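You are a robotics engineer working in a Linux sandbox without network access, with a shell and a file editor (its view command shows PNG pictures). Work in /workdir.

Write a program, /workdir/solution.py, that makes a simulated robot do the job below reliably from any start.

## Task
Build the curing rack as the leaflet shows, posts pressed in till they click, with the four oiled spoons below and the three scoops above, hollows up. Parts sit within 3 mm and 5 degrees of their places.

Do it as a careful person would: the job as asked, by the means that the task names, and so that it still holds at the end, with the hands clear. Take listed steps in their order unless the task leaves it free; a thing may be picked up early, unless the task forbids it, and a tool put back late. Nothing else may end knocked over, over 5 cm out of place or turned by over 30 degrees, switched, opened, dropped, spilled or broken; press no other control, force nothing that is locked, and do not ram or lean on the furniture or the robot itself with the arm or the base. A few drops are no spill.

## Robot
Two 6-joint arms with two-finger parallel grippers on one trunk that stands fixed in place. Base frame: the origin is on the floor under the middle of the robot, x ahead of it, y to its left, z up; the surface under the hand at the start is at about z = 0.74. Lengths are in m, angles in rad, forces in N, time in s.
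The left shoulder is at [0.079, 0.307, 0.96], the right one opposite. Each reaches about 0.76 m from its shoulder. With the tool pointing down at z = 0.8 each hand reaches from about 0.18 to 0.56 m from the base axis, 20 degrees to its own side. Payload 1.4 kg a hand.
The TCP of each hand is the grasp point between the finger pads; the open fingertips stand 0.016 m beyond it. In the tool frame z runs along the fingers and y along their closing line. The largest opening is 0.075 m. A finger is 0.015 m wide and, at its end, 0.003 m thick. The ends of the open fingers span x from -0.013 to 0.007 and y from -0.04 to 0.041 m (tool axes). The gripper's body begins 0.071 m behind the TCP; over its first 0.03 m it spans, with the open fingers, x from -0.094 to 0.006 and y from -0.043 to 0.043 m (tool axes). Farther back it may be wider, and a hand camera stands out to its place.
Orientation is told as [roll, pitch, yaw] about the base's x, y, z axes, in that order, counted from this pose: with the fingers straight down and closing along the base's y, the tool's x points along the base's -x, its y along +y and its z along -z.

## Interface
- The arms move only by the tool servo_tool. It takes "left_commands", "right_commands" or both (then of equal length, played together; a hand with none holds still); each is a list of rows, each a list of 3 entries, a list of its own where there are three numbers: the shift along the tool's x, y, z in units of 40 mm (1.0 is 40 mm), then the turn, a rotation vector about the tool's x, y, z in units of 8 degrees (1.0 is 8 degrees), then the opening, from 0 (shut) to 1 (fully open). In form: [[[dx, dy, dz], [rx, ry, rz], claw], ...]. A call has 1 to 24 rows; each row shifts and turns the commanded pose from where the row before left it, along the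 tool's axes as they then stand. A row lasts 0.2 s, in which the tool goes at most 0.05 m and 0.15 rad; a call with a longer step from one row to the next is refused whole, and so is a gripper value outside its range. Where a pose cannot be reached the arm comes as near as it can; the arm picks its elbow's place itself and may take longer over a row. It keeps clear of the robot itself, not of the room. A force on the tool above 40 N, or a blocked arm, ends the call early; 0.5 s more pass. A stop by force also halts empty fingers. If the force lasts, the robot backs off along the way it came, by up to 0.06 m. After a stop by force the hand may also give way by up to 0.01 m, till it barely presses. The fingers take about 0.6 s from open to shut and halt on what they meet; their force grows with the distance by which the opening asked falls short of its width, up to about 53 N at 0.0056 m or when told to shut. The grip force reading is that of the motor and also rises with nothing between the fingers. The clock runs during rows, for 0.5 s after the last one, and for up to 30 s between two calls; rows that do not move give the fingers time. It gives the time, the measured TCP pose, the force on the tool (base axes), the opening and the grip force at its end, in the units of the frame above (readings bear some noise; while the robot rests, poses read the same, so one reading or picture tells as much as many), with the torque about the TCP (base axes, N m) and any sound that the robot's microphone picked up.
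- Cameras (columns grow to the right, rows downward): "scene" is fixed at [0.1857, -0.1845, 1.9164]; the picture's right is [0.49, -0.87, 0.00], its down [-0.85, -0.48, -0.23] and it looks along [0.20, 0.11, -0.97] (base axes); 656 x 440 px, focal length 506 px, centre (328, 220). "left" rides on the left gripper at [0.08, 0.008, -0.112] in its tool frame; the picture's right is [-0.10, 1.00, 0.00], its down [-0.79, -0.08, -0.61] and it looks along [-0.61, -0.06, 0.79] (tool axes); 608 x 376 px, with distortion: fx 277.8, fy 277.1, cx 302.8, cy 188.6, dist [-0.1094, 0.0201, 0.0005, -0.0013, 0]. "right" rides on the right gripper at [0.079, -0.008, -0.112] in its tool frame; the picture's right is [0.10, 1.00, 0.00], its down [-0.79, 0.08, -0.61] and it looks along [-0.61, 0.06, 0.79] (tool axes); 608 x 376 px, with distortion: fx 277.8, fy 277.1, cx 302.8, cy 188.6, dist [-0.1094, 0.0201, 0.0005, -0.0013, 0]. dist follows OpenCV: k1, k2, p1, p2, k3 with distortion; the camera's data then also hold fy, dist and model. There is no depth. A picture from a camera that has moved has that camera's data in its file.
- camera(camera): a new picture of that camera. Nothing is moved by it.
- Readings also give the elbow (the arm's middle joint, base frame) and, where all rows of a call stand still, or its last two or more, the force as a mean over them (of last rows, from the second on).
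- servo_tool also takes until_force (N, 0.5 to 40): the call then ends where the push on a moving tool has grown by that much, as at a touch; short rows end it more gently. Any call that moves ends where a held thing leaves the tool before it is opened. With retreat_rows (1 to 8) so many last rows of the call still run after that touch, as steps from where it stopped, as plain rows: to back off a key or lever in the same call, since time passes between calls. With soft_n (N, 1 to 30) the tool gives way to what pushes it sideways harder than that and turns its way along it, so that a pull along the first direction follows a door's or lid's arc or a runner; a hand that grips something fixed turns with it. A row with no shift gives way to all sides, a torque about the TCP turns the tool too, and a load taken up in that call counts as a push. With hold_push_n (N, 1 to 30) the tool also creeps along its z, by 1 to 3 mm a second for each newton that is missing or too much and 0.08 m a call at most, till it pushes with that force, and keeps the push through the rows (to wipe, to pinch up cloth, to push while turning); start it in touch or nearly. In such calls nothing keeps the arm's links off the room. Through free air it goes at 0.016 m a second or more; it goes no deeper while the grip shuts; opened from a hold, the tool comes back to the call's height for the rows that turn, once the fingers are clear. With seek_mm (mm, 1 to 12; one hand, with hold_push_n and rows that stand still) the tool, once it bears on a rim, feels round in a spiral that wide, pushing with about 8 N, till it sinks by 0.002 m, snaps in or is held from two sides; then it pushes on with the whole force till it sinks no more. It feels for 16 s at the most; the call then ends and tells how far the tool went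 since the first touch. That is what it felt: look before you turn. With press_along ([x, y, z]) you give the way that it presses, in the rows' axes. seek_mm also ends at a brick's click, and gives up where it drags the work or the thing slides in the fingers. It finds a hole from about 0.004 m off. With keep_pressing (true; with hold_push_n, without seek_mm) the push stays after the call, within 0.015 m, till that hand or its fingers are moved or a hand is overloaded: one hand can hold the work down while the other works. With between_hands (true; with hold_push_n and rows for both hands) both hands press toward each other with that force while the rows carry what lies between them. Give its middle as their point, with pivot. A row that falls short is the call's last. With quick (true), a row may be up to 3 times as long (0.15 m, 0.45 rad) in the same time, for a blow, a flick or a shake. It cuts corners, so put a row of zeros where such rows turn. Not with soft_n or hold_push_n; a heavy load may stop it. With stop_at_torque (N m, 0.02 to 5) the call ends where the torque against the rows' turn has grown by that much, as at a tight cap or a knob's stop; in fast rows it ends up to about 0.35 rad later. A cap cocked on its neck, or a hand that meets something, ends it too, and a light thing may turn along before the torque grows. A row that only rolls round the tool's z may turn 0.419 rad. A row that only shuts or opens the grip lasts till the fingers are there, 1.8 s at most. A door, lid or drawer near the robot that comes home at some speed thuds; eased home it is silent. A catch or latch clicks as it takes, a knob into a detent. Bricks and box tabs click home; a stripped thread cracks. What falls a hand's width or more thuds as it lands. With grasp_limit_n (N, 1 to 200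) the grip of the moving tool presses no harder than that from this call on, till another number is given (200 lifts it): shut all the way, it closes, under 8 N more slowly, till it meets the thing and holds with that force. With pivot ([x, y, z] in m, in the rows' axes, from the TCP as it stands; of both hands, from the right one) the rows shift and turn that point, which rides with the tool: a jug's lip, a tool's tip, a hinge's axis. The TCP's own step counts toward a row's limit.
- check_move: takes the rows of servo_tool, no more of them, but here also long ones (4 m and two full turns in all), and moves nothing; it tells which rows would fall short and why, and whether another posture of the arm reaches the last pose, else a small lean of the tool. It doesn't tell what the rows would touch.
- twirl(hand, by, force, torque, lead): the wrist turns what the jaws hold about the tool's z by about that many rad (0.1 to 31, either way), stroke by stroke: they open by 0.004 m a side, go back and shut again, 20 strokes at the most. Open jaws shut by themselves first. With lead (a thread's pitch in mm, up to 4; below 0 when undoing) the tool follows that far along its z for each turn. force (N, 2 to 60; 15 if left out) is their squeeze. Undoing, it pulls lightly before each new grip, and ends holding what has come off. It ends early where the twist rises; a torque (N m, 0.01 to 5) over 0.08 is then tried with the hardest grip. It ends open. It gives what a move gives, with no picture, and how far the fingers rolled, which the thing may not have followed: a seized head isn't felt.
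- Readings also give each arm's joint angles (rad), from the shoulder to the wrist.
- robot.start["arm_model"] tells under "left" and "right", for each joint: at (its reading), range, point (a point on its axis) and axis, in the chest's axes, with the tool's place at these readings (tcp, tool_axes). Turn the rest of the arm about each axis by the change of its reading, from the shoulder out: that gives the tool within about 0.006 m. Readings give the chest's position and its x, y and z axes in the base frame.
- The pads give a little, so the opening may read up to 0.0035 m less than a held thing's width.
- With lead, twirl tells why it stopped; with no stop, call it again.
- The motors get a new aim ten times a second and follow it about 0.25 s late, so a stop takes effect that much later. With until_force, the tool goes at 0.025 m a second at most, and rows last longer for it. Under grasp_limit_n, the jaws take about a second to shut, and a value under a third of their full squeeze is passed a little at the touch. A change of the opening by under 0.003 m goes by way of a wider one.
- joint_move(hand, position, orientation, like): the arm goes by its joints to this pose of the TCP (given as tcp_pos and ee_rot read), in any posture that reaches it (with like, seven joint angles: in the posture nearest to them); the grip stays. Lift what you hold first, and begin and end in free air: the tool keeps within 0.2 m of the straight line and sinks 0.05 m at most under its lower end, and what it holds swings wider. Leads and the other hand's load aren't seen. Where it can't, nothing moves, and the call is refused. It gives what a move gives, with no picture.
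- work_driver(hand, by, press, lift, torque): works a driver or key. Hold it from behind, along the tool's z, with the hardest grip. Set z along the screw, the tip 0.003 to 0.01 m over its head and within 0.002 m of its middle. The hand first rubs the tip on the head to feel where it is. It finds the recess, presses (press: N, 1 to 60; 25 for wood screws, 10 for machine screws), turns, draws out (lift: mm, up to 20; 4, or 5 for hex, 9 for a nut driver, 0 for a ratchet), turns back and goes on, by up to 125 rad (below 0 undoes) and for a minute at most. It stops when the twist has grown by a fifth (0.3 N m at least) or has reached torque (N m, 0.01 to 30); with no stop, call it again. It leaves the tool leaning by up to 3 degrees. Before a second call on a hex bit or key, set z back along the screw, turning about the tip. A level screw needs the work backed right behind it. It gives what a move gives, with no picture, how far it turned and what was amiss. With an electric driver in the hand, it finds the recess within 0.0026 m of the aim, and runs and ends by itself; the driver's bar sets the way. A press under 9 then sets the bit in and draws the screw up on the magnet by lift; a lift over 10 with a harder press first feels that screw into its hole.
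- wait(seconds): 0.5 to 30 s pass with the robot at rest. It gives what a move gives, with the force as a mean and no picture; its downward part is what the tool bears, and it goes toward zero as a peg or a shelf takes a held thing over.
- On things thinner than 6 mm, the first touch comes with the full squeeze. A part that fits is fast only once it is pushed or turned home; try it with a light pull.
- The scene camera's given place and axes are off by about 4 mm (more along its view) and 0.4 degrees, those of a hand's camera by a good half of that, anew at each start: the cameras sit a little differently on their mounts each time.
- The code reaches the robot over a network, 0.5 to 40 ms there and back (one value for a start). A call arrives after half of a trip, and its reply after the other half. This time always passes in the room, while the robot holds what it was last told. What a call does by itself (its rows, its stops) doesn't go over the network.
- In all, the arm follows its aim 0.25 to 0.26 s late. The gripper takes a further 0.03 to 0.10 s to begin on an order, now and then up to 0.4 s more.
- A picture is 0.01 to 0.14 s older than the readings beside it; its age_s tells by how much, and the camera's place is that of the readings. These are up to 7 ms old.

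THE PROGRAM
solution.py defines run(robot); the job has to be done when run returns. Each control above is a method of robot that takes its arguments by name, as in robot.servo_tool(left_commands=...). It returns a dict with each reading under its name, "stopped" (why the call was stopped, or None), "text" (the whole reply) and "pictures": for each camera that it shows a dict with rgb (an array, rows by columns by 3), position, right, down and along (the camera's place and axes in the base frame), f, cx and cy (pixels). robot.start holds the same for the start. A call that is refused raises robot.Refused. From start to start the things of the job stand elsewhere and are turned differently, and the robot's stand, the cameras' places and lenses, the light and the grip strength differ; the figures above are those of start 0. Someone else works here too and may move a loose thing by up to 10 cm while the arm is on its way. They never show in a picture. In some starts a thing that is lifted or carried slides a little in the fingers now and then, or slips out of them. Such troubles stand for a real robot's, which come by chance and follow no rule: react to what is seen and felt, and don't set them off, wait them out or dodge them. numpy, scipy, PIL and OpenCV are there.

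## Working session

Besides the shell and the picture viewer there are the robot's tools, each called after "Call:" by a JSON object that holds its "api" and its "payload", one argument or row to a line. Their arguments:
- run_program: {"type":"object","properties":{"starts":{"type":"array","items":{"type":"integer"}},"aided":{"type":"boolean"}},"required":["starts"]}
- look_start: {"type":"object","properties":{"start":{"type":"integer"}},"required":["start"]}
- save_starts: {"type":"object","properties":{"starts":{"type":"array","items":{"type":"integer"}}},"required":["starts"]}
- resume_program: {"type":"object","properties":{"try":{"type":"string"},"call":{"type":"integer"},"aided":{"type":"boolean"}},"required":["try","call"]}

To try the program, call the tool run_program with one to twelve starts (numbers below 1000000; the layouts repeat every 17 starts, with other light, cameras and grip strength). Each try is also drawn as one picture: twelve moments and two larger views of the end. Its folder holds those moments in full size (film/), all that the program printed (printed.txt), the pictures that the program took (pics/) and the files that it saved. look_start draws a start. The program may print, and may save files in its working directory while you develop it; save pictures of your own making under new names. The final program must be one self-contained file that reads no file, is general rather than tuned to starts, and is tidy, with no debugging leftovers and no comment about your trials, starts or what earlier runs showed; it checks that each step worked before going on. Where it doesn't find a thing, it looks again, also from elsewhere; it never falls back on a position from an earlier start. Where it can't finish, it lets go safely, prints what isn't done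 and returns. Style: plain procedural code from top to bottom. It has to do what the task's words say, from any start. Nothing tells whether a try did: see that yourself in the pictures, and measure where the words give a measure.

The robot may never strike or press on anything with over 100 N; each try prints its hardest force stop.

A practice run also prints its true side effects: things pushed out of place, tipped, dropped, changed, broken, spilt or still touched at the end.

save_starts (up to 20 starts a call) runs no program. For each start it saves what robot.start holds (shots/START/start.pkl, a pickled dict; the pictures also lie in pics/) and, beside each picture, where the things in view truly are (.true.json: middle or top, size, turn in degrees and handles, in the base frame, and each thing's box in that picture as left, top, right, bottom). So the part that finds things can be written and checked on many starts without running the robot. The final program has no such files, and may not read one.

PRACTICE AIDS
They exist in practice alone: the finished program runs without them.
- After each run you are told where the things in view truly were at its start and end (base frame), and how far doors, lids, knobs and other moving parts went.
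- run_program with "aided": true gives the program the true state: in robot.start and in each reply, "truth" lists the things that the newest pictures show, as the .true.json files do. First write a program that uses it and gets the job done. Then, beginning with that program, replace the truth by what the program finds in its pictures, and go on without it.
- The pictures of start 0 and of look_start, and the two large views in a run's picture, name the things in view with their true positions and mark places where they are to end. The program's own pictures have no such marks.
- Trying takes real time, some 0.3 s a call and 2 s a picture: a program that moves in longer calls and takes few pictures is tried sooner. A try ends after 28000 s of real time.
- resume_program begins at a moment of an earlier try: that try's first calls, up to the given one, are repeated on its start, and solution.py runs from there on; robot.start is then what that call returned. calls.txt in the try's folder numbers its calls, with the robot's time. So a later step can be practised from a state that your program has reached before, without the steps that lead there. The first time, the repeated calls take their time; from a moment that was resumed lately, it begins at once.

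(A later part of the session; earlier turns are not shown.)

```bash
cd /workdir; cat src/30_estimate.py src/40_fit.py
```

```text
# ---------------------------------------------------------------- the estimate
#
# A thing is a dict with its kind, its pose on its parent (None, the board, a tool, ...) and its
# slot in the covariance. A tool has 18 numbers there: errors of its joints' zeros, errors that
# depend on the posture, and the error of its base.

ZERO_SIGMA = np.full(6, 1.3 * DEG)
WOBBLE_SIGMA = np.array([0.07, 0.1, 0.1, 0.15, 0.15, 0.15]) * DEG
WOBBLE_RANGE = np.array([0.03, 0.5, 0.5, 0.5, 0.3, 0.3])
BASE_SIGMA = np.array([1.5, 1.5, 2.5, 0.6 * DEG, 0.6 * DEG, 0.01 * DEG])
MOUNT_SIGMA = np.array([2.5, 2.5, 2.5, 0.3 * DEG, 0.3 * DEG, 0.3 * DEG])
FLAT_SIGMA = np.array([6, 6, 0.15, 0.1 * DEG, 0.1 * DEG, 4 * DEG])


def new_slot(state, sigma):
    start = len(state["covariance"])
    state["covariance"] = np.pad(state["covariance"], (0, len(sigma)))
    slot = slice(start, start + len(sigma))
    state["covariance"][slot, slot] = np.diag(np.square(sigma))
    return slot


def add_thing(state, kind, pose, sigma, parent=None):
    thing = dict(kind=kind, pose=pose, parent=parent, slot=new_slot(state, sigma), failures=0, fast=False)
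    state["things"].append(thing)
    return thing


def remove_thing(state, thing):
    state["things"] = [t for t in state["things"] if t is not thing and t["parent"] is not thing]


def is_among(thing, things):
    return any(thing is other for other in things)


def things_of(state, *kinds):
    return [t for t in state["things"] if t["kind"] in kinds]


def in_hand(thing):
    return "hand" in (thing["parent"] or {})


def world_pose(thing):
    return thing["pose"] if thing["parent"] is None else world_pose(thing["parent"]) @ thing["pose"]


def set_pose(state, thing, pose, parent, sigma, axes=None):
    """Forgets what was known of a thing. Sigma is along its own axes or those of the pose axes."""
    thing["pose"] = pose if parent is None else inverse(world_pose(parent)) @ pose
    thing["parent"] = parent
    spread = np.diag(sigma) if axes is None else adjoint(inverse(pose) @ axes) * sigma
    slot, covariance = thing["slot"], state["covariance"]
    covariance[slot, :] = covariance[:, slot] = 0
    covariance[slot, slot] = spread @ spread.T


def loosen(state, thing, sigma, axes=None):
    """Allows for a thing having moved by about sigma."""
    spread = np.diag(sigma) if axes is None else adjoint(inverse(world_pose(thing)) @ axes) * sigma
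    state["covariance"][thing["slot"], thing["slot"]] += spread @ spread.T


def pose_tool(tool):
    """Sets a tool's true pose, and how it depends on the arm's errors, from the joint readings."""
    base = true_base(tool)
    frames = joint_frames(base, true_angles(tool))
    tool["pose"] = frames[-1]
    back = inverse(frames[-1])
    joints = np.array([adjoint(back @ f)[:, 3 + axis] for f, axis in zip(frames, JOINT_AXES)]).T
    tool["jacobian"] = np.hstack([joints, joints, adjoint(back @ base)])


def true_base(tool):
    return tool["base"] @ motion(tool["errors"][12:])


def true_angles(tool):
    return tool["angles"] + tool["droop"] + tool["errors"][:6] + tool["errors"][6:12]


def readings_for(tool, angles):
    """The joint readings at which the arm truly stands in a posture."""
    return angles - droop(angles) - tool["errors"][:6] - tool["errors"][6:12]


def unsettle(state, tool, kept=np.zeros(6), size=1.0):
    """Lets what is known of the errors that depend on an arm's posture and load fade."""
    wobble = slice(tool["slot"].start + 6, tool["slot"].start + 12)
    covariance = state["covariance"]
    covariance[wobble, :] *= kept[:, None]
    covariance[:, wobble] *= kept
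    covariance[wobble, wobble] += np.diag((size * WOBBLE_SIGMA) ** 2 * (1 - kept ** 2))
    tool["errors"][6:12] *= kept
    pose_tool(tool)


def set_posture(state, hand, angles, opening):
    tool = state["tools"][hand]
    kept = np.exp(-length(angles - tool["angles"]) / WOBBLE_RANGE)
    tool.update(angles=angles, droop=droop(angles), opening=opening)
    for finger, side in zip(tool["fingers"], (1, -1)):
        finger["pose"] = shift(0, side * opening / 2, 0)
    unsettle(state, tool, kept)


def jacobian(state, thing, frame):
    """How the numbers of the estimate move a thing, as a motion in the axes of frame."""
    result = np.zeros((6, len(state["covariance"])))
    back = inverse(frame)
    while thing is not None:
        if thing["slot"] is not None:
            result[:, thing["slot"]] = adjoint(back @ world_pose(thing)) @ thing.get("jacobian", np.eye(6))
        thing = thing["parent"]
    return result


def fuse(state, rows, information, gradient):
    """Kalman update with a measurement of the motion rows @ numbers."""
    spread = state["covariance"] @ rows.T
    gain = spread @ np.linalg.inv(np.eye(6) + information @ rows @ spread)
    change = gain @ gradient
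    covariance = state["covariance"] - gain @ information @ spread.T
    state["covariance"] = (covariance + covariance.T) / 2
    for tool in state["tools"].values():
        tool["errors"] += change[tool["slot"]]
        pose_tool(tool)
    for thing in state["things"] + [tool["camera"] for tool in state["tools"].values()]:
        if thing["slot"] is not None:
            thing["pose"] = thing["pose"] @ motion(change[thing["slot"]])


def read_pose(reply, hand):
    pose = shift(*np.array(reply[hand + "_tcp_pos"]) * 1000 - [0, 0, TABLE_HEIGHT])
    pose[:3, :3] = Rotation.from_euler("xyz", reply[hand + "_ee_rot"]).as_matrix()
    return pose @ turn(1, np.pi)


def read_camera(picture):
    pose = shift(*np.array(picture["position"]) * 1000 - [0, 0, TABLE_HEIGHT])
    u, _, v = np.linalg.svd(np.array([picture["right"], picture["down"], picture["along"]]).T)
    pose[:3, :3] = u @ v
    return pose


def listen(state, reply):
    state["snaps"] += any(sound in str(reply.get("heard")) for sound in ("snap", "click"))


def take_readings(state, reply):
    state["reply"] = reply
    for hand, tool in state["tools"].items():
        angles, _ = joint_angles(tool["base"], read_pose(reply, hand))
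        set_posture(state, hand, angles, 1000 * reply[hand + "_gripper_width"])


def new_state(robot):
    start = robot.start
    state = dict(robot=robot, covariance=np.zeros((0, 0)), things=[], lost=[], tools={}, snaps=0,
                 random=np.random.default_rng(0))
    chest = np.array(start["chest position"]) * 1000 - [0, 0, TABLE_HEIGHT]
    for hand, side in SIDE.items():
        mount = inverse(read_pose(start, hand)) @ read_camera(start["pictures"][hand])
        tool = dict(hand=hand, parent=None, base=shift(*chest + [60, 300 * side, 0]), mount=mount,
                    slot=new_slot(state, np.r_[ZERO_SIGMA, WOBBLE_SIGMA, BASE_SIGMA]),
                    errors=np.zeros(18), angles=np.zeros(6), command=read_pose(start, hand),
                    claw=1.0, held=None, tints=[], barred=[])
        tool["camera"] = dict(parent=tool, pose=mount, slot=new_slot(state, MOUNT_SIGMA))
        parts = [dict(kind=kind, parent=tool, pose=np.eye(4), slot=None)
                 for kind in ("finger+", "finger-", "palm")]
        tool["fingers"] = parts[:2]
        state["things"] += parts
        state["tools"][hand] = tool
    state["board"] = add_thing(state, "board", shift(z=-100), np.zeros(6))
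    take_readings(state, start)
    return state


# ---------------------------------------------------------------- fitting outlines to pictures
#
# Colours are (brightness, redness, blueness) as logarithms, relative to the table's colour.
# For each material: the colour of a level face, that of an upright one, and their spread.

LOOKS = np.array([
    [(0.00, 0.00, 0.00), (0.00, 0.00, 0.00), (0.28, 0.05, 0.05)],
    [(0.24, 0.42, -0.29), (-0.55, 0.42, -0.34), (0.25, 0.07, 0.08)],
    [(0.45, 0.37, -0.14), (-0.45, 0.41, -0.22), (0.28, 0.07, 0.07)],
    [(0.50, 0.37, -0.15), (-0.05, 0.45, -0.25), (0.30, 0.08, 0.08)],
    [(0.61, 0.24, -0.08), (0.00, 0.30, -0.20), (0.28, 0.07, 0.10)],
    [(0.30, 0.31, -0.22), (0.10, 0.31, -0.22), (0.25, 0.06, 0.14)],
    [(-0.22, 0.31, -0.01), (-1.05, 0.32, -0.12), (0.33, 0.10, 0.07)],
    [(-0.70, 0.49, -0.35), (-0.70, 0.49, -0.35), (0.45, 0.15, 0.18)],
    [(-1.40, 0.43, -0.11), (-1.40, 0.43, -0.11), (0.55, 0.14, 0.10)],
    [(0.70, 0.17, 0.07), (0.60, 0.17, 0.07), (0.30, 0.07, 0.08)],
    [(-0.55, 0.18, 0.06), (-0.75, 0.19, 0.05), (0.30, 0.06, 0.06)],
    [(-0.55, 0.18, 0.06), (-0.75, 0.19, 0.05), (0.30, 0.06, 0.06)]])
TABLE_TINT = np.array([0.8, -0.18, -0.09])
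VIEW_SIGMA = np.array([0.15, 0.15, 0.15, 0.08 * DEG, 0.08 * DEG, 0.08 * DEG])
SWELL_SIGMA = 0.5


def log_colour(rgb):
    logs = np.log(np.maximum(rgb, 0) + np.float32(5))
    return np.stack([logs.mean(-1), logs[..., 0] - logs[..., 1], logs[..., 2] - logs[..., 1]], -1)


def plain_colour(colour):
    green = colour[..., 0] - (colour[..., 1] + colour[..., 2]) / 3
    return np.exp(np.stack([green + colour[..., 1], green, green + colour[..., 2]], -1)) - 5


def project(view, points):
    """Pixels of points in the camera's axes; those outside the lens's field land far off."""
    depth = np.maximum(points[..., 2], 1)
    x, y = points[..., 0] / depth, points[..., 1] / depth
    k1, k2, p1, p2, k3 = view["dist"]
    r = np.minimum(x * x + y * y, 3)
    scale = 1 + r * (k1 + r * (k2 + r * k3))
    u = x * scale + 2 * p1 * x * y + p2 * (r + 2 * x * x)
    v = y * scale + p1 * (r + 2 * y * y) + 2 * p2 * x * y
    pixels = np.stack([view["f"] * u + view["cx"], view["fy"] * v + view["cy"]], -1)
    return np.where(((r < 3) & (depth > 1))[..., None], pixels, -1000).astype(np.float32)


def in_picture(view, pixels, border):
    return ((pixels > border) & (pixels < view["size"] - 1 - border)).all(-1)


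def sample(image, pixels):
    return cv2.remap(image, pixels[..., 0], pixels[..., 1], cv2.INTER_LINEAR, borderMode=cv2.BORDER_REPLICATE)


def new_view(state, hand, picture):
    """Prepares a picture: the arm's posture in it and the colour of the table in its light."""
    tool = state["tools"][hand]
    rgb = cv2.GaussianBlur(picture["rgb"].astype(np.float32), (0, 0), 0.6)
    angles, _ = joint_angles(tool["base"], read_camera(picture) @ inverse(tool["mount"]))
    view = {key: picture[key] for key in ("f", "fy", "cx", "cy", "dist")}
    view.update(hand=hand, rgb=rgb, size=np.array(rgb.shape[1::-1]), mount=tool["mount"], angles=angles,
                opening=tool["opening"])
    colours = log_colour(rgb[2::4, 2::4]).reshape(-1, 3)
    if tool["tints"]:
        table = np.median(tool["tints"], 0)
    else:
        table = np.median(log_colour(rgb[320:360, 220:390]).reshape(-1, 3), 0) + TABLE_TINT
    for width in (0.08, 0.06, 0.05, 0.04):
        near = length((colours - table) / [0.7, width, width]) < 1
        if near.mean() > 0.04:
            table = np.median(colours[near], 0)
    if near.mean() > 0.1:
        tool["tints"].append(table)
    view["table"] = table
    return view


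def recall(state, view):
    """Puts the estimate's arm where it stood for a view."""
    set_posture(state, view["hand"], view["angles"], view["opening"])
    return state["tools"][view["hand"]]["camera"]


def stage(state, view):
    """The things that may show in a view, with their poses."""
    other = state["tools"][OTHER[view["hand"]]]
    return [(thing, world_pose(thing)) for thing in state["things"] if thing["parent"] is not other]


def cast(scene, eye, rays):
    """What the rays meet first: distance, index in the scene (-1: table), material and normal."""
    distance = eye[2] / np.maximum(-rays[:, 2], 1e-3)
    owner = np.full(len(rays), -1)
    material = np.full(len(rays), TABLE)
    normal = np.tile([0.0, 0.0, 1.0], (len(rays), 1))
    for index, (thing, pose) in enumerate(scene):
        shape = SHAPES[thing["kind"]]
        origin = (eye - pose[:3, 3]) @ pose[:3, :3]
        local = rays @ pose[:3, :3] + 1e-9
        a, b = (shape["low"] - origin) / local, (shape["high"] - origin) / local
        near = np.flatnonzero(np.maximum(np.minimum(a, b).max(1), 0) < np.minimum(np.maximum(a, b).min(1), distance))
        if not len(near):
            continue
        planes = shape["planes"]
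        slope = local[near].astype(np.float32) @ planes[:, :3].T + np.float32(1e-9)
        crossing = -(planes[:, :3] @ origin + planes[:, 3]).astype(np.float32) / slope
        entries = np.where(slope < 0, crossing, np.float32(0))
        enter = np.maximum.reduceat(entries, shape["starts"], 1)
        leave = np.minimum.reduceat(np.where(slope > 0, crossing, np.float32(1e9)), shape["starts"], 1)
        first = np.where((enter < leave) & (enter > 0), enter, np.float32(1e9)).min(1)
        hit = first < distance[near]
        near, first = near[hit], first[hit]
        facing = planes[(entries[hit] == first[:, None]).argmax(1), :3]
        distance[near], owner[near], material[near] = first, index, shape["material"]
        normal[near] = facing @ pose[:3, :3].T
        spot = origin + local[near] * first[:, None]
        for x, y, z, a, b in shape["holes"]:
            material[near[length((spot - [x, y, z]) / [a, b, 0.3]) < 1]] = shape["lining"]
    return distance, owner, material, normal


def render(scene, view, camera, rays):
    """Like cast, but with the colour to be expected in place of the normal. The hand casts a shadow."""
    distance, owner, material, normal = cast(scene, camera[:3, 3], rays)
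    upright = (1 - np.clip(normal[:, 2], 0, 1)) ** 2.5
    colour = LOOKS[material, 0] + (LOOKS[material, 1] - LOOKS[material, 0]) * upright[:, None]
    x, y, z = apply(view["mount"] @ inverse(camera), camera[:3, 3] + rays * distance[:, None]).T
    under = np.clip([(25 - x) / 15, (x + 110) / 30, (60 - abs(y)) / 30, (70 - z) / 50], 0, 1).prod(0)
    colour[:, 0] -= (material < STEEL) * under * (0.65 * (1 - upright) + 0.9 * upright * np.clip(-z / 12, 0, 1))
    return distance, owner, material, colour


def outline(scene, index, view, camera, most):
    """Points on the edges of a thing that should show in a view, with the colours beside them."""
    thing, pose = scene[index]
    shape = SHAPES[thing["kind"]]
    to_camera = inverse(camera) @ pose
    eye = inverse(to_camera)[:3, 3]
    front = ((eye - shape["points"])[:, None] * shape["normals"]).sum(-1) > 0
    chosen = np.flatnonzero((front[:, 0] != front[:, 1]) | front[:, 0] & shape["sharp"])
    points, tangents = shape["points"][chosen], shape["tangents"][chosen]
    pixels = project(view, apply(to_camera, points))
    along = project(view, apply(to_camera, points + 0.2 * tangents)) - pixels
    spans = length(along) / 0.2 * shape["spans"][chosen] * in_picture(view, pixels, 3)
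    step = max(3, spans.sum() / most)
    picks = np.searchsorted(np.cumsum(spans), np.arange(step / 2, spans.sum(), step))
    if len(picks) < 6:
        return None
    points, pixels, along = points[picks], pixels[picks], unit(along[picks])
    across = unit(np.cross(points - eye, tangents[picks]))
    sideways = along[:, ::-1] * [1, -1]
    scale = ((project(view, apply(to_camera, points + 0.2 * across)) - pixels) * sideways).sum(1) / 0.2
    sideways, scale = sideways * np.sign(scale)[:, None], np.maximum(abs(scale), 0.05)
    beside = points + np.array([-2.2, -0.3, 0.3, 2.2])[:, None, None] * across / scale[:, None]
    hits = render(scene, view, camera, unit(beside - eye).reshape(-1, 3) @ pose[:3, :3].T)
    distance, owner, material, colour = [h.reshape((4, -1) + h.shape[1:]) for h in hits]
    before = distance < length(points - eye) - 1.5
    good = ~(before[1] & before[2]) & ~(before & (owner != index)).any(0) & (material != UNSEEN).all(0)
    good &= (length(colour[1] - colour[2]) > 0.1) & (length(colour[0] - colour[3]) > 0.15)
    for outer, inner in ((0, 1), (3, 2)):
        rounded = shape["smooth"] & (owner[outer] == index) & (owner[inner] == index)
        good &= rounded | (length(colour[outer] - colour[inner]) < 0.3)
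    if good.sum() < 6:
        return None
    return dict(pixels=pixels[good], along=along[good], sideways=sideways[good], step=step,
                rows=(scale[:, None] * np.c_[across, np.cross(points, across)])[good],
                outward=((owner[0] == index) * 1.0 - (owner[3] == index))[good],
                colours=colour[::3, good], materials=material[::3, good], points=points[good])


def edge_peaks(view, edges, reach):
    """For each outline point the likeliest edges within reach pixels: offsets and weights.

    Shadows darken both sides of an edge, so a change of hue counts for more than one of brightness.
    """
    offsets = np.arange(-int(reach) * 2 - 8, int(reach) * 2 + 9) / 2
    lines = edges["pixels"][:, None] + offsets[:, None] * edges["sideways"][:, None]
    profile = sum(sample(view["rgb"], (lines + k * edges["along"][:, None]).astype(np.float32))
                  for k in (-1.2, 0, 1.2)) / 3
    change, grey = profile[:, 2:] - profile[:, :-2], unit(profile[:, 1:-1] + 3)
    slope = np.sqrt((change ** 2).sum(-1) - 0.92 * (change * grey).sum(-1) ** 2 + 1e-3)
    left, middle, right = slope[:, 2:-4], slope[:, 3:-3], slope[:, 4:-2]
    seen = np.stack([profile[:, :-8], profile[:, 8:]])
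    expected = np.minimum(plain_colour(edges["colours"] + view["table"]), 255)[:, :, None]
    light = (seen.sum(-1, keepdims=True) + 6) / (expected.sum(-1, keepdims=True) + 6)
    hues = (log_colour(seen) - log_colour(expected * light))[..., 1:] / LOOKS[edges["materials"], 2, None, 1:]
    common, apart = np.log(light[0] * light[1])[..., 0] / 2, np.log(light[0] / light[1])[..., 0]
    misfit = ((hues[0] + hues[1]) ** 2 / 4 + (hues[0] - hues[1]) ** 2 / 2).sum(-1)
    misfit += (common / np.where(common < 0, 0.7, 0.35)) ** 2 + (apart / 0.42) ** 2
    strength = np.clip((middle - 0.8) / (0.6 + 0.012 * profile[:, 4:-4].mean(-1)), 0, 1)
    weight = ((middle > left) & (middle >= right)) * strength / (1 + (misfit / 10) ** 2)
    place = offsets[4:-4] + 0.25 * (right - left) / np.maximum(2 * middle - left - right, 1e-6)
    best = np.argsort(-weight, 1)[:, :4]
    weight = np.take_along_axis(weight, best, 1)
    return np.take_along_axis(place, best, 1) * (weight > 0), weight


def match(state, edges, places, weights, mean, covariance, tries):
    """The motion that lays the outline on the edges found, searched from several beginnings.

    A seventh number takes up how much fatter or thinner than life the thing shows.
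    """
    rows, mean = np.c_[edges["rows"], edges["outward"]], np.r_[mean, 0]
    covariance = block_diag(covariance, SWELL_SIGMA ** 2)
    precision = np.linalg.inv(covariance)
    spread = np.sqrt(((rows @ covariance) * rows).sum(1).mean())
    guesses = state["random"].normal(size=(tries, 7)) @ np.linalg.cholesky(covariance).T * 1.3 + mean
    guesses[0] = 0
    products = (rows[:, :, None] * rows[:, None]).reshape(-1, 49)
    worth = 1 / (1 + len(rows) / 40)
    for sigma in np.geomspace(max(1.2, spread * 0.5), 0.8, 10):
        errors = places - (guesses @ rows.T)[..., None]
        likely = weights * np.exp(-0.5 * (errors / sigma) ** 2)
        total = likely.sum(-1) + 0.1
        information = ((likely.sum(-1) / total) @ products).reshape(-1, 7, 7) * worth / sigma ** 2
        gradient = ((likely * places).sum(-1) / total) @ rows * worth / sigma ** 2
        guesses = np.linalg.solve(information + precision, (gradient + precision @ mean)[..., None])[..., 0]
    surprise = ((guesses - mean) @ precision * (guesses - mean)).sum(1)
    best = np.argmax(np.log(total).sum(1) / 4 - surprise / 2)
    information, gradient = information[best], gradient[best]
    share = information[:6, 6] / (information[6, 6] + precision[6, 6])
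    return dict(twist=guesses[best, :6], surprise=surprise[best], support=likely[best].max(-1).mean(),
                information=information[:6, :6] - np.outer(share, information[6, :6]),
                gradient=gradient[:6] - share * gradient[6])


def measure(state, thing, view, most=160):
    """Fits a thing to a view. Nothing is changed yet; None where too little of it shows."""
    camera = state["tools"][view["hand"]]["camera"]
    scene = stage(state, view)
    index = [t is thing for t, _ in scene].index(True)
    pose, eye = scene[index][1], world_pose(camera)
    rows = jacobian(state, thing, pose) - jacobian(state, camera, pose)
    noise = np.diag(VIEW_SIGMA ** 2)
    covariance = rows @ state["covariance"] @ rows.T + noise
    twist, fit = np.zeros(6), None
    for attempt in range(4):
        scene[index] = (thing, pose @ motion(twist))
        edges = outline(scene, index, view, eye, most)
        if edges is None:
            return None
        spread = np.sqrt(((edges["rows"] @ covariance) * edges["rows"]).sum(1).max())
        reach = np.clip(2.5 * spread + 2, 3, 30 if attempt == 0 else 5)
        places, weights = edge_peaks(view, edges, reach)
        fit = match(state, edges, places, weights, -twist, covariance,
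                    24 if attempt == 0 and reach > 5 else 1)
        gradient = fit["gradient"] + fit["information"] @ twist
        twist = twist + fit["twist"]
        if abs(edges["rows"] @ fit["twist"]).max() < 1.5:
            break
    soften = np.linalg.inv(np.eye(6) + fit["information"] @ noise)
    fit.update(rows=rows, information=soften @ fit["information"], gradient=soften @ gradient,
               twist=twist, shown=len(edges["rows"]) * edges["step"], edges=edges)
    return fit


def presence(state, thing, view):
    """Of 100 points in a thing, how many show like it in a view, and how many like the background."""
    camera = world_pose(state["tools"][view["hand"]]["camera"])
    points = apply(world_pose(thing), SHAPES[thing["kind"]]["inside"])
    pixels = project(view, apply(inverse(camera), points))
    shown = in_picture(view, pixels, 3)
    if not shown.any():
        return 0, 0
    rays = unit(points[shown] - camera[:3, 3])
    others = [entry for entry in stage(state, view) if entry[0] is not thing]
    front, behind = render([(thing, world_pose(thing))], view, camera, rays), render(others, view, camera, rays)
    seen = log_colour(sample(view["rgb"], pixels[None, shown])[0])
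    own, other = [log_colour(np.minimum(plain_colour(hit[3] + view["table"]), 255)) for hit in (front, behind)]
    spread = [0.6, 0.08, 0.12]
    telling = (front[0] < behind[0]) & (length((own - other) / spread) > 2) & (behind[2] != UNSEEN)
    alike = length((seen - own) / spread) < length((seen - other) / spread)
    return (telling & alike).sum(), (telling & ~alike).sum()


def accept(state, fit):
    fuse(state, fit["rows"], fit["information"], fit["gradient"])
```

```bash
cd /workdir; cat src/50_find.py
```

```text
# ---------------------------------------------------------------- finding things

CELL = 2.5
MAP_CORNER = np.array([130.0, -800.0])
MAP_SHAPE = (288, 680)
FIELD_CELL = np.array([5.0, 5.0, 10.0])
NOTHING = 255
COMBS = ("spoon bowl comb", "spoon handle comb", "scoop bowl comb", "scoop handle comb")
STOCK = {"post": 4, "spacer": 4, "spoon": 4, "scoop": 3, "holder": 1, "spoon rest": 1, "scoop rest": 1,
         **dict.fromkeys(COMBS, 1)}
SEARCH_SIGMA = np.array([5, 5, 0.15, 0.1 * DEG, 0.1 * DEG, 3 * DEG])
ASKEW_SIGMA = np.array([5, 5, 5, 14 * DEG, 6 * DEG, 4 * DEG])
BEDDED_SIGMA = np.array([0.4, 0.4, 0.4, 0.4 * DEG, 0.4 * DEG, 0.3 * DEG])


def map_points(height, stride=1):
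    x, y = np.meshgrid(*[np.arange(0, n, stride) * CELL for n in MAP_SHAPE], indexing="ij")
    return np.stack([x + MAP_CORNER[0], y + MAP_CORNER[1], np.full(x.shape, float(height))], -1)


def owners(state, view, things):
    """For each pixel, whether one of the things should show there or close by."""
    camera = world_pose(recall(state, view))
    width, height = view["size"] // 4
    pixels = np.stack(grid(np.arange(height), np.arange(width))[::-1], -1) * 4 + 1.5
    lens = np.array([[view["f"], 0, view["cx"]], [0, view["fy"], view["cy"]], [0, 0, 1]])
    rays = cv2.undistortPoints(pixels[:, None], lens, np.array(view["dist"], float))[:, 0]
    rays = unit(np.c_[rays, np.ones(len(rays))]) @ camera[:3, :3].T
    hit = cast([(t, world_pose(t)) for t in things], camera[:3, 3], rays)[1] >= 0
    hit = cv2.dilate(hit.reshape(height, width).astype(np.uint8), np.ones((3, 3)))
    return cv2.resize(hit, tuple(view["size"]), interpolation=cv2.INTER_NEAREST) > 0


def labels_of(state, view):
    """The material that each pixel looks like; NOTHING where the hand itself shows."""
    if "labels" not in view:
        colour = log_colour(view["rgb"])
        best = np.full(colour.shape[:2], 14, np.float32)
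        labels = np.full(colour.shape[:2], UNSEEN, np.uint8)
        for material, face, label in ((TABLE, 0, TABLE), (OAK, 0, OAK), (BEECH, 0, BEECH), (PALE, 0, PALE),
                                      (HOLLOW, 0, HOLLOW), (DARK, 0, DARK), (DARK, 1, DARK),
                                      (BEECH, 1, HOLE), (PAPER, 0, PAPER), (STEEL, 1, STEEL)):
            expected = log_colour(np.minimum(plain_colour(LOOKS[material, face] + view["table"]), 255))
            misfit = np.square((colour - expected.astype(np.float32)) / LOOKS[material, 2].astype(np.float32))
            misfit = misfit[..., 0] * (0.4 if material == TABLE else 1) + misfit[..., 1] + misfit[..., 2]
            labels[misfit < best] = label
            best = np.minimum(best, misfit)
        tool = state["tools"][view["hand"]]
        labels[owners(state, view, [t for t in state["things"] if t["parent"] is tool])] = NOTHING
        view["labels"] = labels
    return view["labels"]


def look_up(state, view, image, points):
    """An image's values where points show in a view, and how well it sees them."""
    camera = world_pose(recall(state, view))
    pixels = project(view, apply(inverse(camera), points).astype(np.float32))
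    values = cv2.remap(image, pixels[..., 0], pixels[..., 1], cv2.INTER_NEAREST, borderValue=NOTHING)
    drop = camera[2, 3] - points[..., 2]
    return values, (values != NOTHING) * (np.maximum(drop, 0) / length(points - camera[:3, 3])) ** 6


def top_view(state, views, height, materials):
    """Seen from above: the share of each map cell at a height that shows the materials."""
    points = map_points(height)
    found, seen = np.zeros((2,) + MAP_SHAPE, np.float32)
    for view in views:
        labels, weight = look_up(state, view, labels_of(state, view), points)
        found += weight * np.isin(labels, materials)
        seen += weight
    return found / (seen + 0.01), seen


def footprint(kind, pose, origin, size, cell=CELL):
    mask = np.zeros(size, np.uint8)
    for part in SHAPES[kind]["parts"]:
        corners = (apply(pose, part)[:, :2] - origin) / cell
        cv2.fillConvexPoly(mask, cv2.convexHull(np.round(corners[:, ::-1] * 16).astype(np.int32)), 1, shift=4)
    return mask


def candidates(share, kind, attitude, yaws, count, least):
    """The poses at which a thing's footprint best matches a top view, with their scores."""
    radius = length(apply(attitude, SHAPES[kind]["corners"])[:, :2]).max() + 12
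    stride = 2 if radius > 110 else 1
    share, cell = cv2.blur(share, (2 * stride - 1,) * 2)[::stride, ::stride], CELL * stride
    half, margin = int(radius / cell) + 1, np.ones((8 // stride + 1,) * 2)
    best, best_yaw = np.zeros((2,) + share.shape, np.float32)
    for yaw in yaws:
        inside = footprint(kind, turn(2, yaw * DEG) @ attitude, -half * cell, (2 * half + 1,) * 2, cell)
        ring = cv2.dilate(inside, margin) - (cv2.dilate(inside, np.ones((3, 3))) if stride == 1 else inside)
        kernel = inside / inside.sum() - ring / ring.sum()
        score = cv2.filter2D(share, -1, kernel.astype(np.float32), borderType=cv2.BORDER_CONSTANT)
        best_yaw[score > best] = yaw
        best = np.maximum(best, score)
    peaks = np.argwhere((best == cv2.dilate(best, margin)) & (best > least))
    found = [(best[i, j], shift(*MAP_CORNER + cell * np.array([i, j])) @ turn(2, best_yaw[i, j] * DEG))
             for i, j in peaks]
    return sorted(found, key=lambda f: -f[0])[:count]


def snapshot(state):
    movers = state["things"] + [tool["camera"] for tool in state["tools"].values()]
    return (state["covariance"].copy(), list(state["things"]), [(t, t["pose"]) for t in movers],
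            [(tool, tool["errors"].copy(), tool["angles"], tool["opening"]) for tool in state["tools"].values()])


def restore(state, saved):
    state["covariance"], state["things"] = saved[0].copy(), list(saved[1])
    for thing, pose in saved[2]:
        thing["pose"] = pose
    for tool, errors, angles, opening in saved[3]:
        tool.update(errors=errors.copy(), angles=angles, droop=droop(angles), opening=opening)
        pose_tool(tool)


def best_views(state, views, kind, pose, count):
    """The views that show a thing at pose best, the best one first."""
    points = apply(pose, SHAPES[kind]["points"][::max(1, len(SHAPES[kind]["points"]) // 60)])
    worth = []
    for view in views:
        weight = look_up(state, view, labels_of(state, view), points[None])[1]
        eye = world_pose(state["tools"][view["hand"]]["camera"])[:3, 3]
        worth.append((weight ** 0.3).mean() ** 2 / length(pose[:3, 3] - eye))
    return [views[i] for i in np.argsort(worth)[::-1][:count] if worth[i] > 0.15 * max(worth)]


def trial(state, views, kind, pose, sigma):
    """How well a thing near pose would explain the views (0 to 1), and its fitted pose."""
    saved = snapshot(state)
    thing = add_thing(state, kind, pose, sigma)
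    shown, backed, votes = 0, 0, np.zeros(2)
    for repeat in range(2):
        for view in views:
            recall(state, view)
            fit = measure(state, thing, view, 110)
            if fit and fit["support"] > 0.25 and repeat == 0:
                accept(state, fit)
                ground(state, thing)
            if fit and repeat:
                shown, backed = shown + fit["shown"], backed + fit["shown"] * fit["support"]
                votes += presence(state, thing, view)
        if thing["pose"] is pose:
            break
    pose = thing["pose"]
    restore(state, saved)
    return backed / (shown + 25) * min(1, (votes[0] + 1) / (votes.sum() + 1) / 0.9) ** 2, pose


def depth_in(kind, pose, points):
    """The distance of points from a thing's boxes, below zero inside them."""
    boxes = SHAPES[kind]["boxes"]
    local = apply(inverse(pose), points)[..., None, :]
    if kind in ("post", "spacer"):
        local[..., 0], local[..., 1] = length(local[..., :2]), 0
    beyond = np.maximum(boxes[:, 0] - local, local - boxes[:, 1])
    return (length(np.maximum(beyond, 0)) + np.minimum(beyond.max(-1), 0)).min(-1)


def taken(state, kind, pose):
    """Whether a thing at pose would lie within one that is known already."""
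    points = apply(pose, SHAPES[kind]["inside"])
    for thing in state["things"]:
        alike = SHAPES[thing["kind"]]["material"] == SHAPES[kind]["material"]
        if thing["kind"] != "leaflet" and (depth_in(thing["kind"], world_pose(thing), points) < 9 * alike).mean() > 0.5:
            return True
    return False


def lowest_point(kind, pose):
    corners = apply(pose, SHAPES[kind]["corners"])
    return corners[corners[:, 2].argmin()]


def touch(state, thing, point, height):
    """Takes into account that a point of a thing is at a height."""
    information = np.diag([0, 0, 4.0, 0, 0, 0])
    fuse(state, jacobian(state, thing, shift(*point)), information, information[2] * (height - point[2]))


def ground(state, thing):
    """Takes into account that a thing cannot reach into the table."""
    point = lowest_point(thing["kind"], world_pose(thing))
    if point[2] < -0.5:
        touch(state, thing, point, 0)


def resting(kind, attitude, height=0.0):
    """The pose of a thing in an attitude with its middle over the origin, at a height."""
    corners = apply(attitude, SHAPES[kind]["corners"])
    low, high = corners.min(0), corners.max(0)
    return shift(*-(low + high)[:2] / 2, height - low[2]) @ attitude


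def ways_to_lie(kind, tumbled):
    """For a kind: the materials that show, its footprint's attitude, its yaws, and what to try.

    Each try is a kind, a pose within the footprint's frame, and its spread along the table's axes.
    """
    level = np.eye(4)
    if kind in COMBS:
        rolls = (90, -90, 180) if tumbled else (0,)
        spread = SEARCH_SIGMA + tumbled * np.array([0, 0, 4, 3 * DEG, 3 * DEG, 0])
        return (BEECH, PALE), level, range(0, 180, 3), [
            (comb, resting(comb, turn(0, roll * DEG)), spread) for comb in COMBS for roll in rolls]
    if kind in ("spoon", "scoop"):
        rolls = (90, -90, 180) if tumbled else (0, 45, -45)
        return (PALE, HOLLOW), level, range(0, 360, 6), [
            (kind, resting(kind, turn(0, roll * DEG), 3 if roll else 8), ASKEW_SIGMA) for roll in rolls]
    if kind == "post":
        lying = resting(kind, turn(1, 90 * DEG))
        return (BEECH,), lying, range(0, 180, 6), [(kind, shift(z=z) @ lying, ASKEW_SIGMA) for z in (0, 18)]
    if kind == "spacer":
        lying = [turn(2, yaw * DEG) @ resting(kind, turn(1, 90 * DEG)) for yaw in range(0, 180, 30)]
        spread = SEARCH_SIGMA + [0, 0, 0, 0, 0, 10 * DEG]
        poses = lying + [shift(z=18) @ p for p in lying + [level]] if tumbled else [level]
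        return (DARK,), level, [0], [(kind, pose, spread) for pose in poses]
    return (DARK,), level, range(0, 180, 3), [(kind, level, SEARCH_SIGMA * [2, 1, 1, 1, 1, 1])]


def missing(state):
    """The kinds of the things that are not accounted for, one entry for each thing."""
    return [kind for kind, count in STOCK.items() for _ in range(count - len(things_of(state, kind)))]


def search(state, views, outlines, tumbled=False):
    """Adds the missing things that the views show; those of the given outlines compete."""
    saved, wanted, results = snapshot(state), missing(state), []
    for kind in outlines:
        materials, attitude, yaws, tries = ways_to_lie(kind, tumbled)
        tries = [t for t in tries if t[0] in wanted]
        if not tries:
            continue
        height = 0.8 * apply(attitude, SHAPES[kind]["corners"])[:, 2].max() + 4
        share, _ = top_view(state, views, height, materials)
        share *= np.kron(state["table"] > 0, np.ones((2, 2), bool))
        for thing in state["things"]:
            if SHAPES[thing["kind"]]["material"] in materials:
                share *= 1 - footprint(thing["kind"], world_pose(thing), MAP_CORNER, MAP_SHAPE)
        count = sum(wanted.count(name) for name in {t[0] for t in tries}) + (10 if kind == "spacer" else 4)
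        for score, place in candidates(share, kind, attitude, yaws, count, 0.2):
            chosen = best_views(state, views, kind, place @ attitude, 3)
            for name, pose, spread in tries:
                if not taken(state, name, place @ pose):
                    sigma = (abs(adjoint(inverse(pose))[3:, 3:]) @ spread.reshape(2, 3).T).T.ravel()
                    results.append((name, sigma) + trial(state, chosen, name, place @ pose, sigma))
    restore(state, saved)
    found = []
    for name, sigma, support, pose in sorted(results, key=lambda r: -r[2]):
        real = support > 0.33 and lowest_point(name, pose)[2] > -4
        if real and name in missing(state) and not taken(state, name, pose):
            found.append(add_thing(state, name, pose, np.minimum(sigma, np.repeat([2, 5 * DEG], 3))))
    refine(state, views, found)
    return found


def refine(state, views, things):
    """Fits things to earlier views."""
    for view in views:
        recall(state, view)
        for thing in things:
            fit = measure(state, thing, view)
            if fit and fit["support"] > 0.45 and fit["shown"] > 40 and fit["surprise"] < 30:
                accept(state, fit)
                ground(state, thing)


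def find_board(state, views, least_views):
    """Finds the board and calibrates the arms on it, beginning with the clearest view. Tells if it could."""
    saved, board = snapshot(state), state["board"]
    guesses = []
    for view in views:
        share, _ = top_view(state, [view], BOARD_TOP, (OAK,))
        guesses += [(score, pose, view) for score, pose in
                    candidates(share, "board", np.eye(4), range(-140, -39, 5), 1, 0.2)]
    for _, pose, first in sorted(guesses, key=lambda g: -g[0])[:4]:
        restore(state, saved)
        set_pose(state, board, pose, None, np.array([25, 25, 0.05, 1e-4, 1e-4, 5 * DEG]))
        waiting, hands = [first] + [v for v in best_views(state, views, "board", pose, 9) if v is not first], []
        for least in (0.75, 0.65, 0.6):
            for view in list(waiting):
                recall(state, view)
                fit = measure(state, board, view)
                if fit and fit["support"] > least and fit["shown"] > (120 if view["hand"] in hands else 250):
                    accept(state, fit)
                    waiting = [v for v in waiting if v is not view]
                    hands.append(view["hand"])
        if len(hands) >= least_views:
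            return True
    restore(state, saved)
    return False


def find_leaflet(state, views):
    """Finds the leaflet by its foot, which stands behind the board."""
    share, _ = top_view(state, views, 10, (PAPER,))
    across, ahead = grid(np.arange(-240, 241, 10), np.arange(-30, 41, 10))
    inside = (abs(across) < 210) & (ahead > 0)
    weight = np.where(inside, 1 / inside.sum(), -1 / (~inside).sum())
    x, y, yaw = grid(np.arange(75, 330, 8), np.arange(-300, 301, 12), np.arange(-15, 16, 3))
    board = state["board"]["pose"]
    poses = shift(board[0, 3] + x, board[1, 3] + y) @ turn(2, (yaw - 90) * DEG)
    cells = (apply(poses, np.c_[across, ahead, 0 * ahead])[..., :2] - MAP_CORNER) / CELL
    scores = sample(share, cells[..., ::-1].astype(np.float32)) @ weight
    if scores.max() > 0.3:
        foot = poses[scores.argmax()]
        leaflet = add_thing(state, "leaflet", foot @ turn(0, 60 * DEG), np.zeros(6))
        loosen(state, leaflet, np.array([8, 6, 1, 2 * DEG, 0, 2 * DEG]), foot)
        for view in best_views(state, views, "leaflet", leaflet["pose"], 6) * 2:
            recall(state, view)
            fit = measure(state, leaflet, view)
            if fit and fit["support"] > 0.3:
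                accept(state, fit)


def find_posts(state, views, holder):
    """Adds the posts that stand in the holder."""
    posts = [add_thing(state, "post", shift(x, 0, HOLDER_FLOOR), np.array([1, 1, 1, DEG, DEG, 1e-3]), holder)
             for x in (-75, -25, 25, 75)]
    for post in posts:
        supports = []
        for view in best_views(state, views, "post", world_pose(post), 5):
            recall(state, view)
            fit = measure(state, post, view)
            if fit and fit["shown"] > 40:
                supports.append(fit["support"])
        if max(supports, default=0) < 0.5 or len(things_of(state, "post")) > STOCK["post"] and max(supports) < 0.6:
            remove_thing(state, post)


def obstacle_field(heights):
    """The distance of each cell from obstacles of the given heights and from the robot's stand."""
    heights = heights.copy()
    heights[:4, 60:260] = np.maximum(heights[:4, 60:260], 120)
    heights[:1, 88:112] = heights[:1, 208:232] = 290
    free = np.arange(0, 380, FIELD_CELL[2]) >= heights[..., None]
    return np.minimum(distance_transform_edt(free, FIELD_CELL) - 6, 100).astype(np.int8)


def map_table(state, views):
    """Maps how far each cell lies inside the table's edge."""
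    share, seen = top_view(state, views, 0, (TABLE,))
    green = cv2.morphologyEx(((share > 0.7) & (seen > 0.02)).astype(np.uint8), cv2.MORPH_OPEN, np.ones((5, 5)))
    pieces = cv2.connectedComponents(green)[1]
    beside = cv2.dilate(footprint("board", state["board"]["pose"], MAP_CORNER, MAP_SHAPE), np.ones((41, 41)))
    joined = np.isin(pieces, pieces[(beside > 0) & (pieces > 0)]).astype(np.uint8)
    table = cv2.fillConvexPoly(np.zeros(MAP_SHAPE, np.uint8), cv2.convexHull(cv2.findNonZero(joined)), 1)
    state["table"] = cv2.distanceTransform(table, cv2.DIST_L2, 3)[::2, ::2] * CELL


def map_obstacles(state, views):
    """Maps the height of whatever else stands on the table by carving out the free space."""
    levels = np.arange(5, 280, 15)
    points = np.vstack([map_points(z, 2) for z in levels])
    free = np.zeros(points.shape[:2], bool)
    for view in views:
        labels = labels_of(state, view)
        strange = (labels != TABLE) & ~owners(state, view, state["things"])
        strange = cv2.morphologyEx(strange.astype(np.uint8), cv2.MORPH_OPEN, np.ones((5, 5)))
        free |= look_up(state, view, np.where(labels == NOTHING, NOTHING, strange).astype(np.uint8), points)[0] == 0
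    solid_so_far = np.cumprod(~free.reshape((len(levels),) + state["table"].shape), 0)
    heights = np.r_[0, levels + 15][solid_so_far.sum(0)] * (state["table"] > 12)
    heights = cv2.morphologyEx(heights.astype(np.float32), cv2.MORPH_OPEN, np.ones((2, 2)))
    state["heights"] = heights
    state["field"] = obstacle_field(heights)


def find_parts(state, views, tumbled=False):
    """Adds whatever the views show of the missing things."""
    for outlines in (COMBS[:1], ["spoon", "scoop"], ["holder", "spoon rest", "scoop rest"], ["spacer"], ["post"]):
        if tumbled and outlines[0] == "holder" or not tumbled and outlines[0] == "post":
            continue
        for thing in search(state, views, outlines, tumbled):
            if thing["kind"] == "holder":
                find_posts(state, views, thing)


def take_stock(state, views):
    """Finds what the views show of the board, the leaflet, the rests and the parts. Tells if the board is there."""
    for view in views[::3]:
        recall(state, view)
        for finger in state["tools"][view["hand"]]["fingers"]:
            fit = measure(state, finger, view)
            if fit and fit["support"] > 0.45:
                accept(state, fit)
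    if not find_board(state, views, 3):
        return False
    for view in views:
        view.pop("labels", None)
    map_table(state, views)
    find_leaflet(state, views)
    for _ in range(2):
        find_parts(state, views)
    refine(state, views, [t for t in state["things"] if t["slot"] is not None and t["kind"] != "leaflet"])
    return True
```

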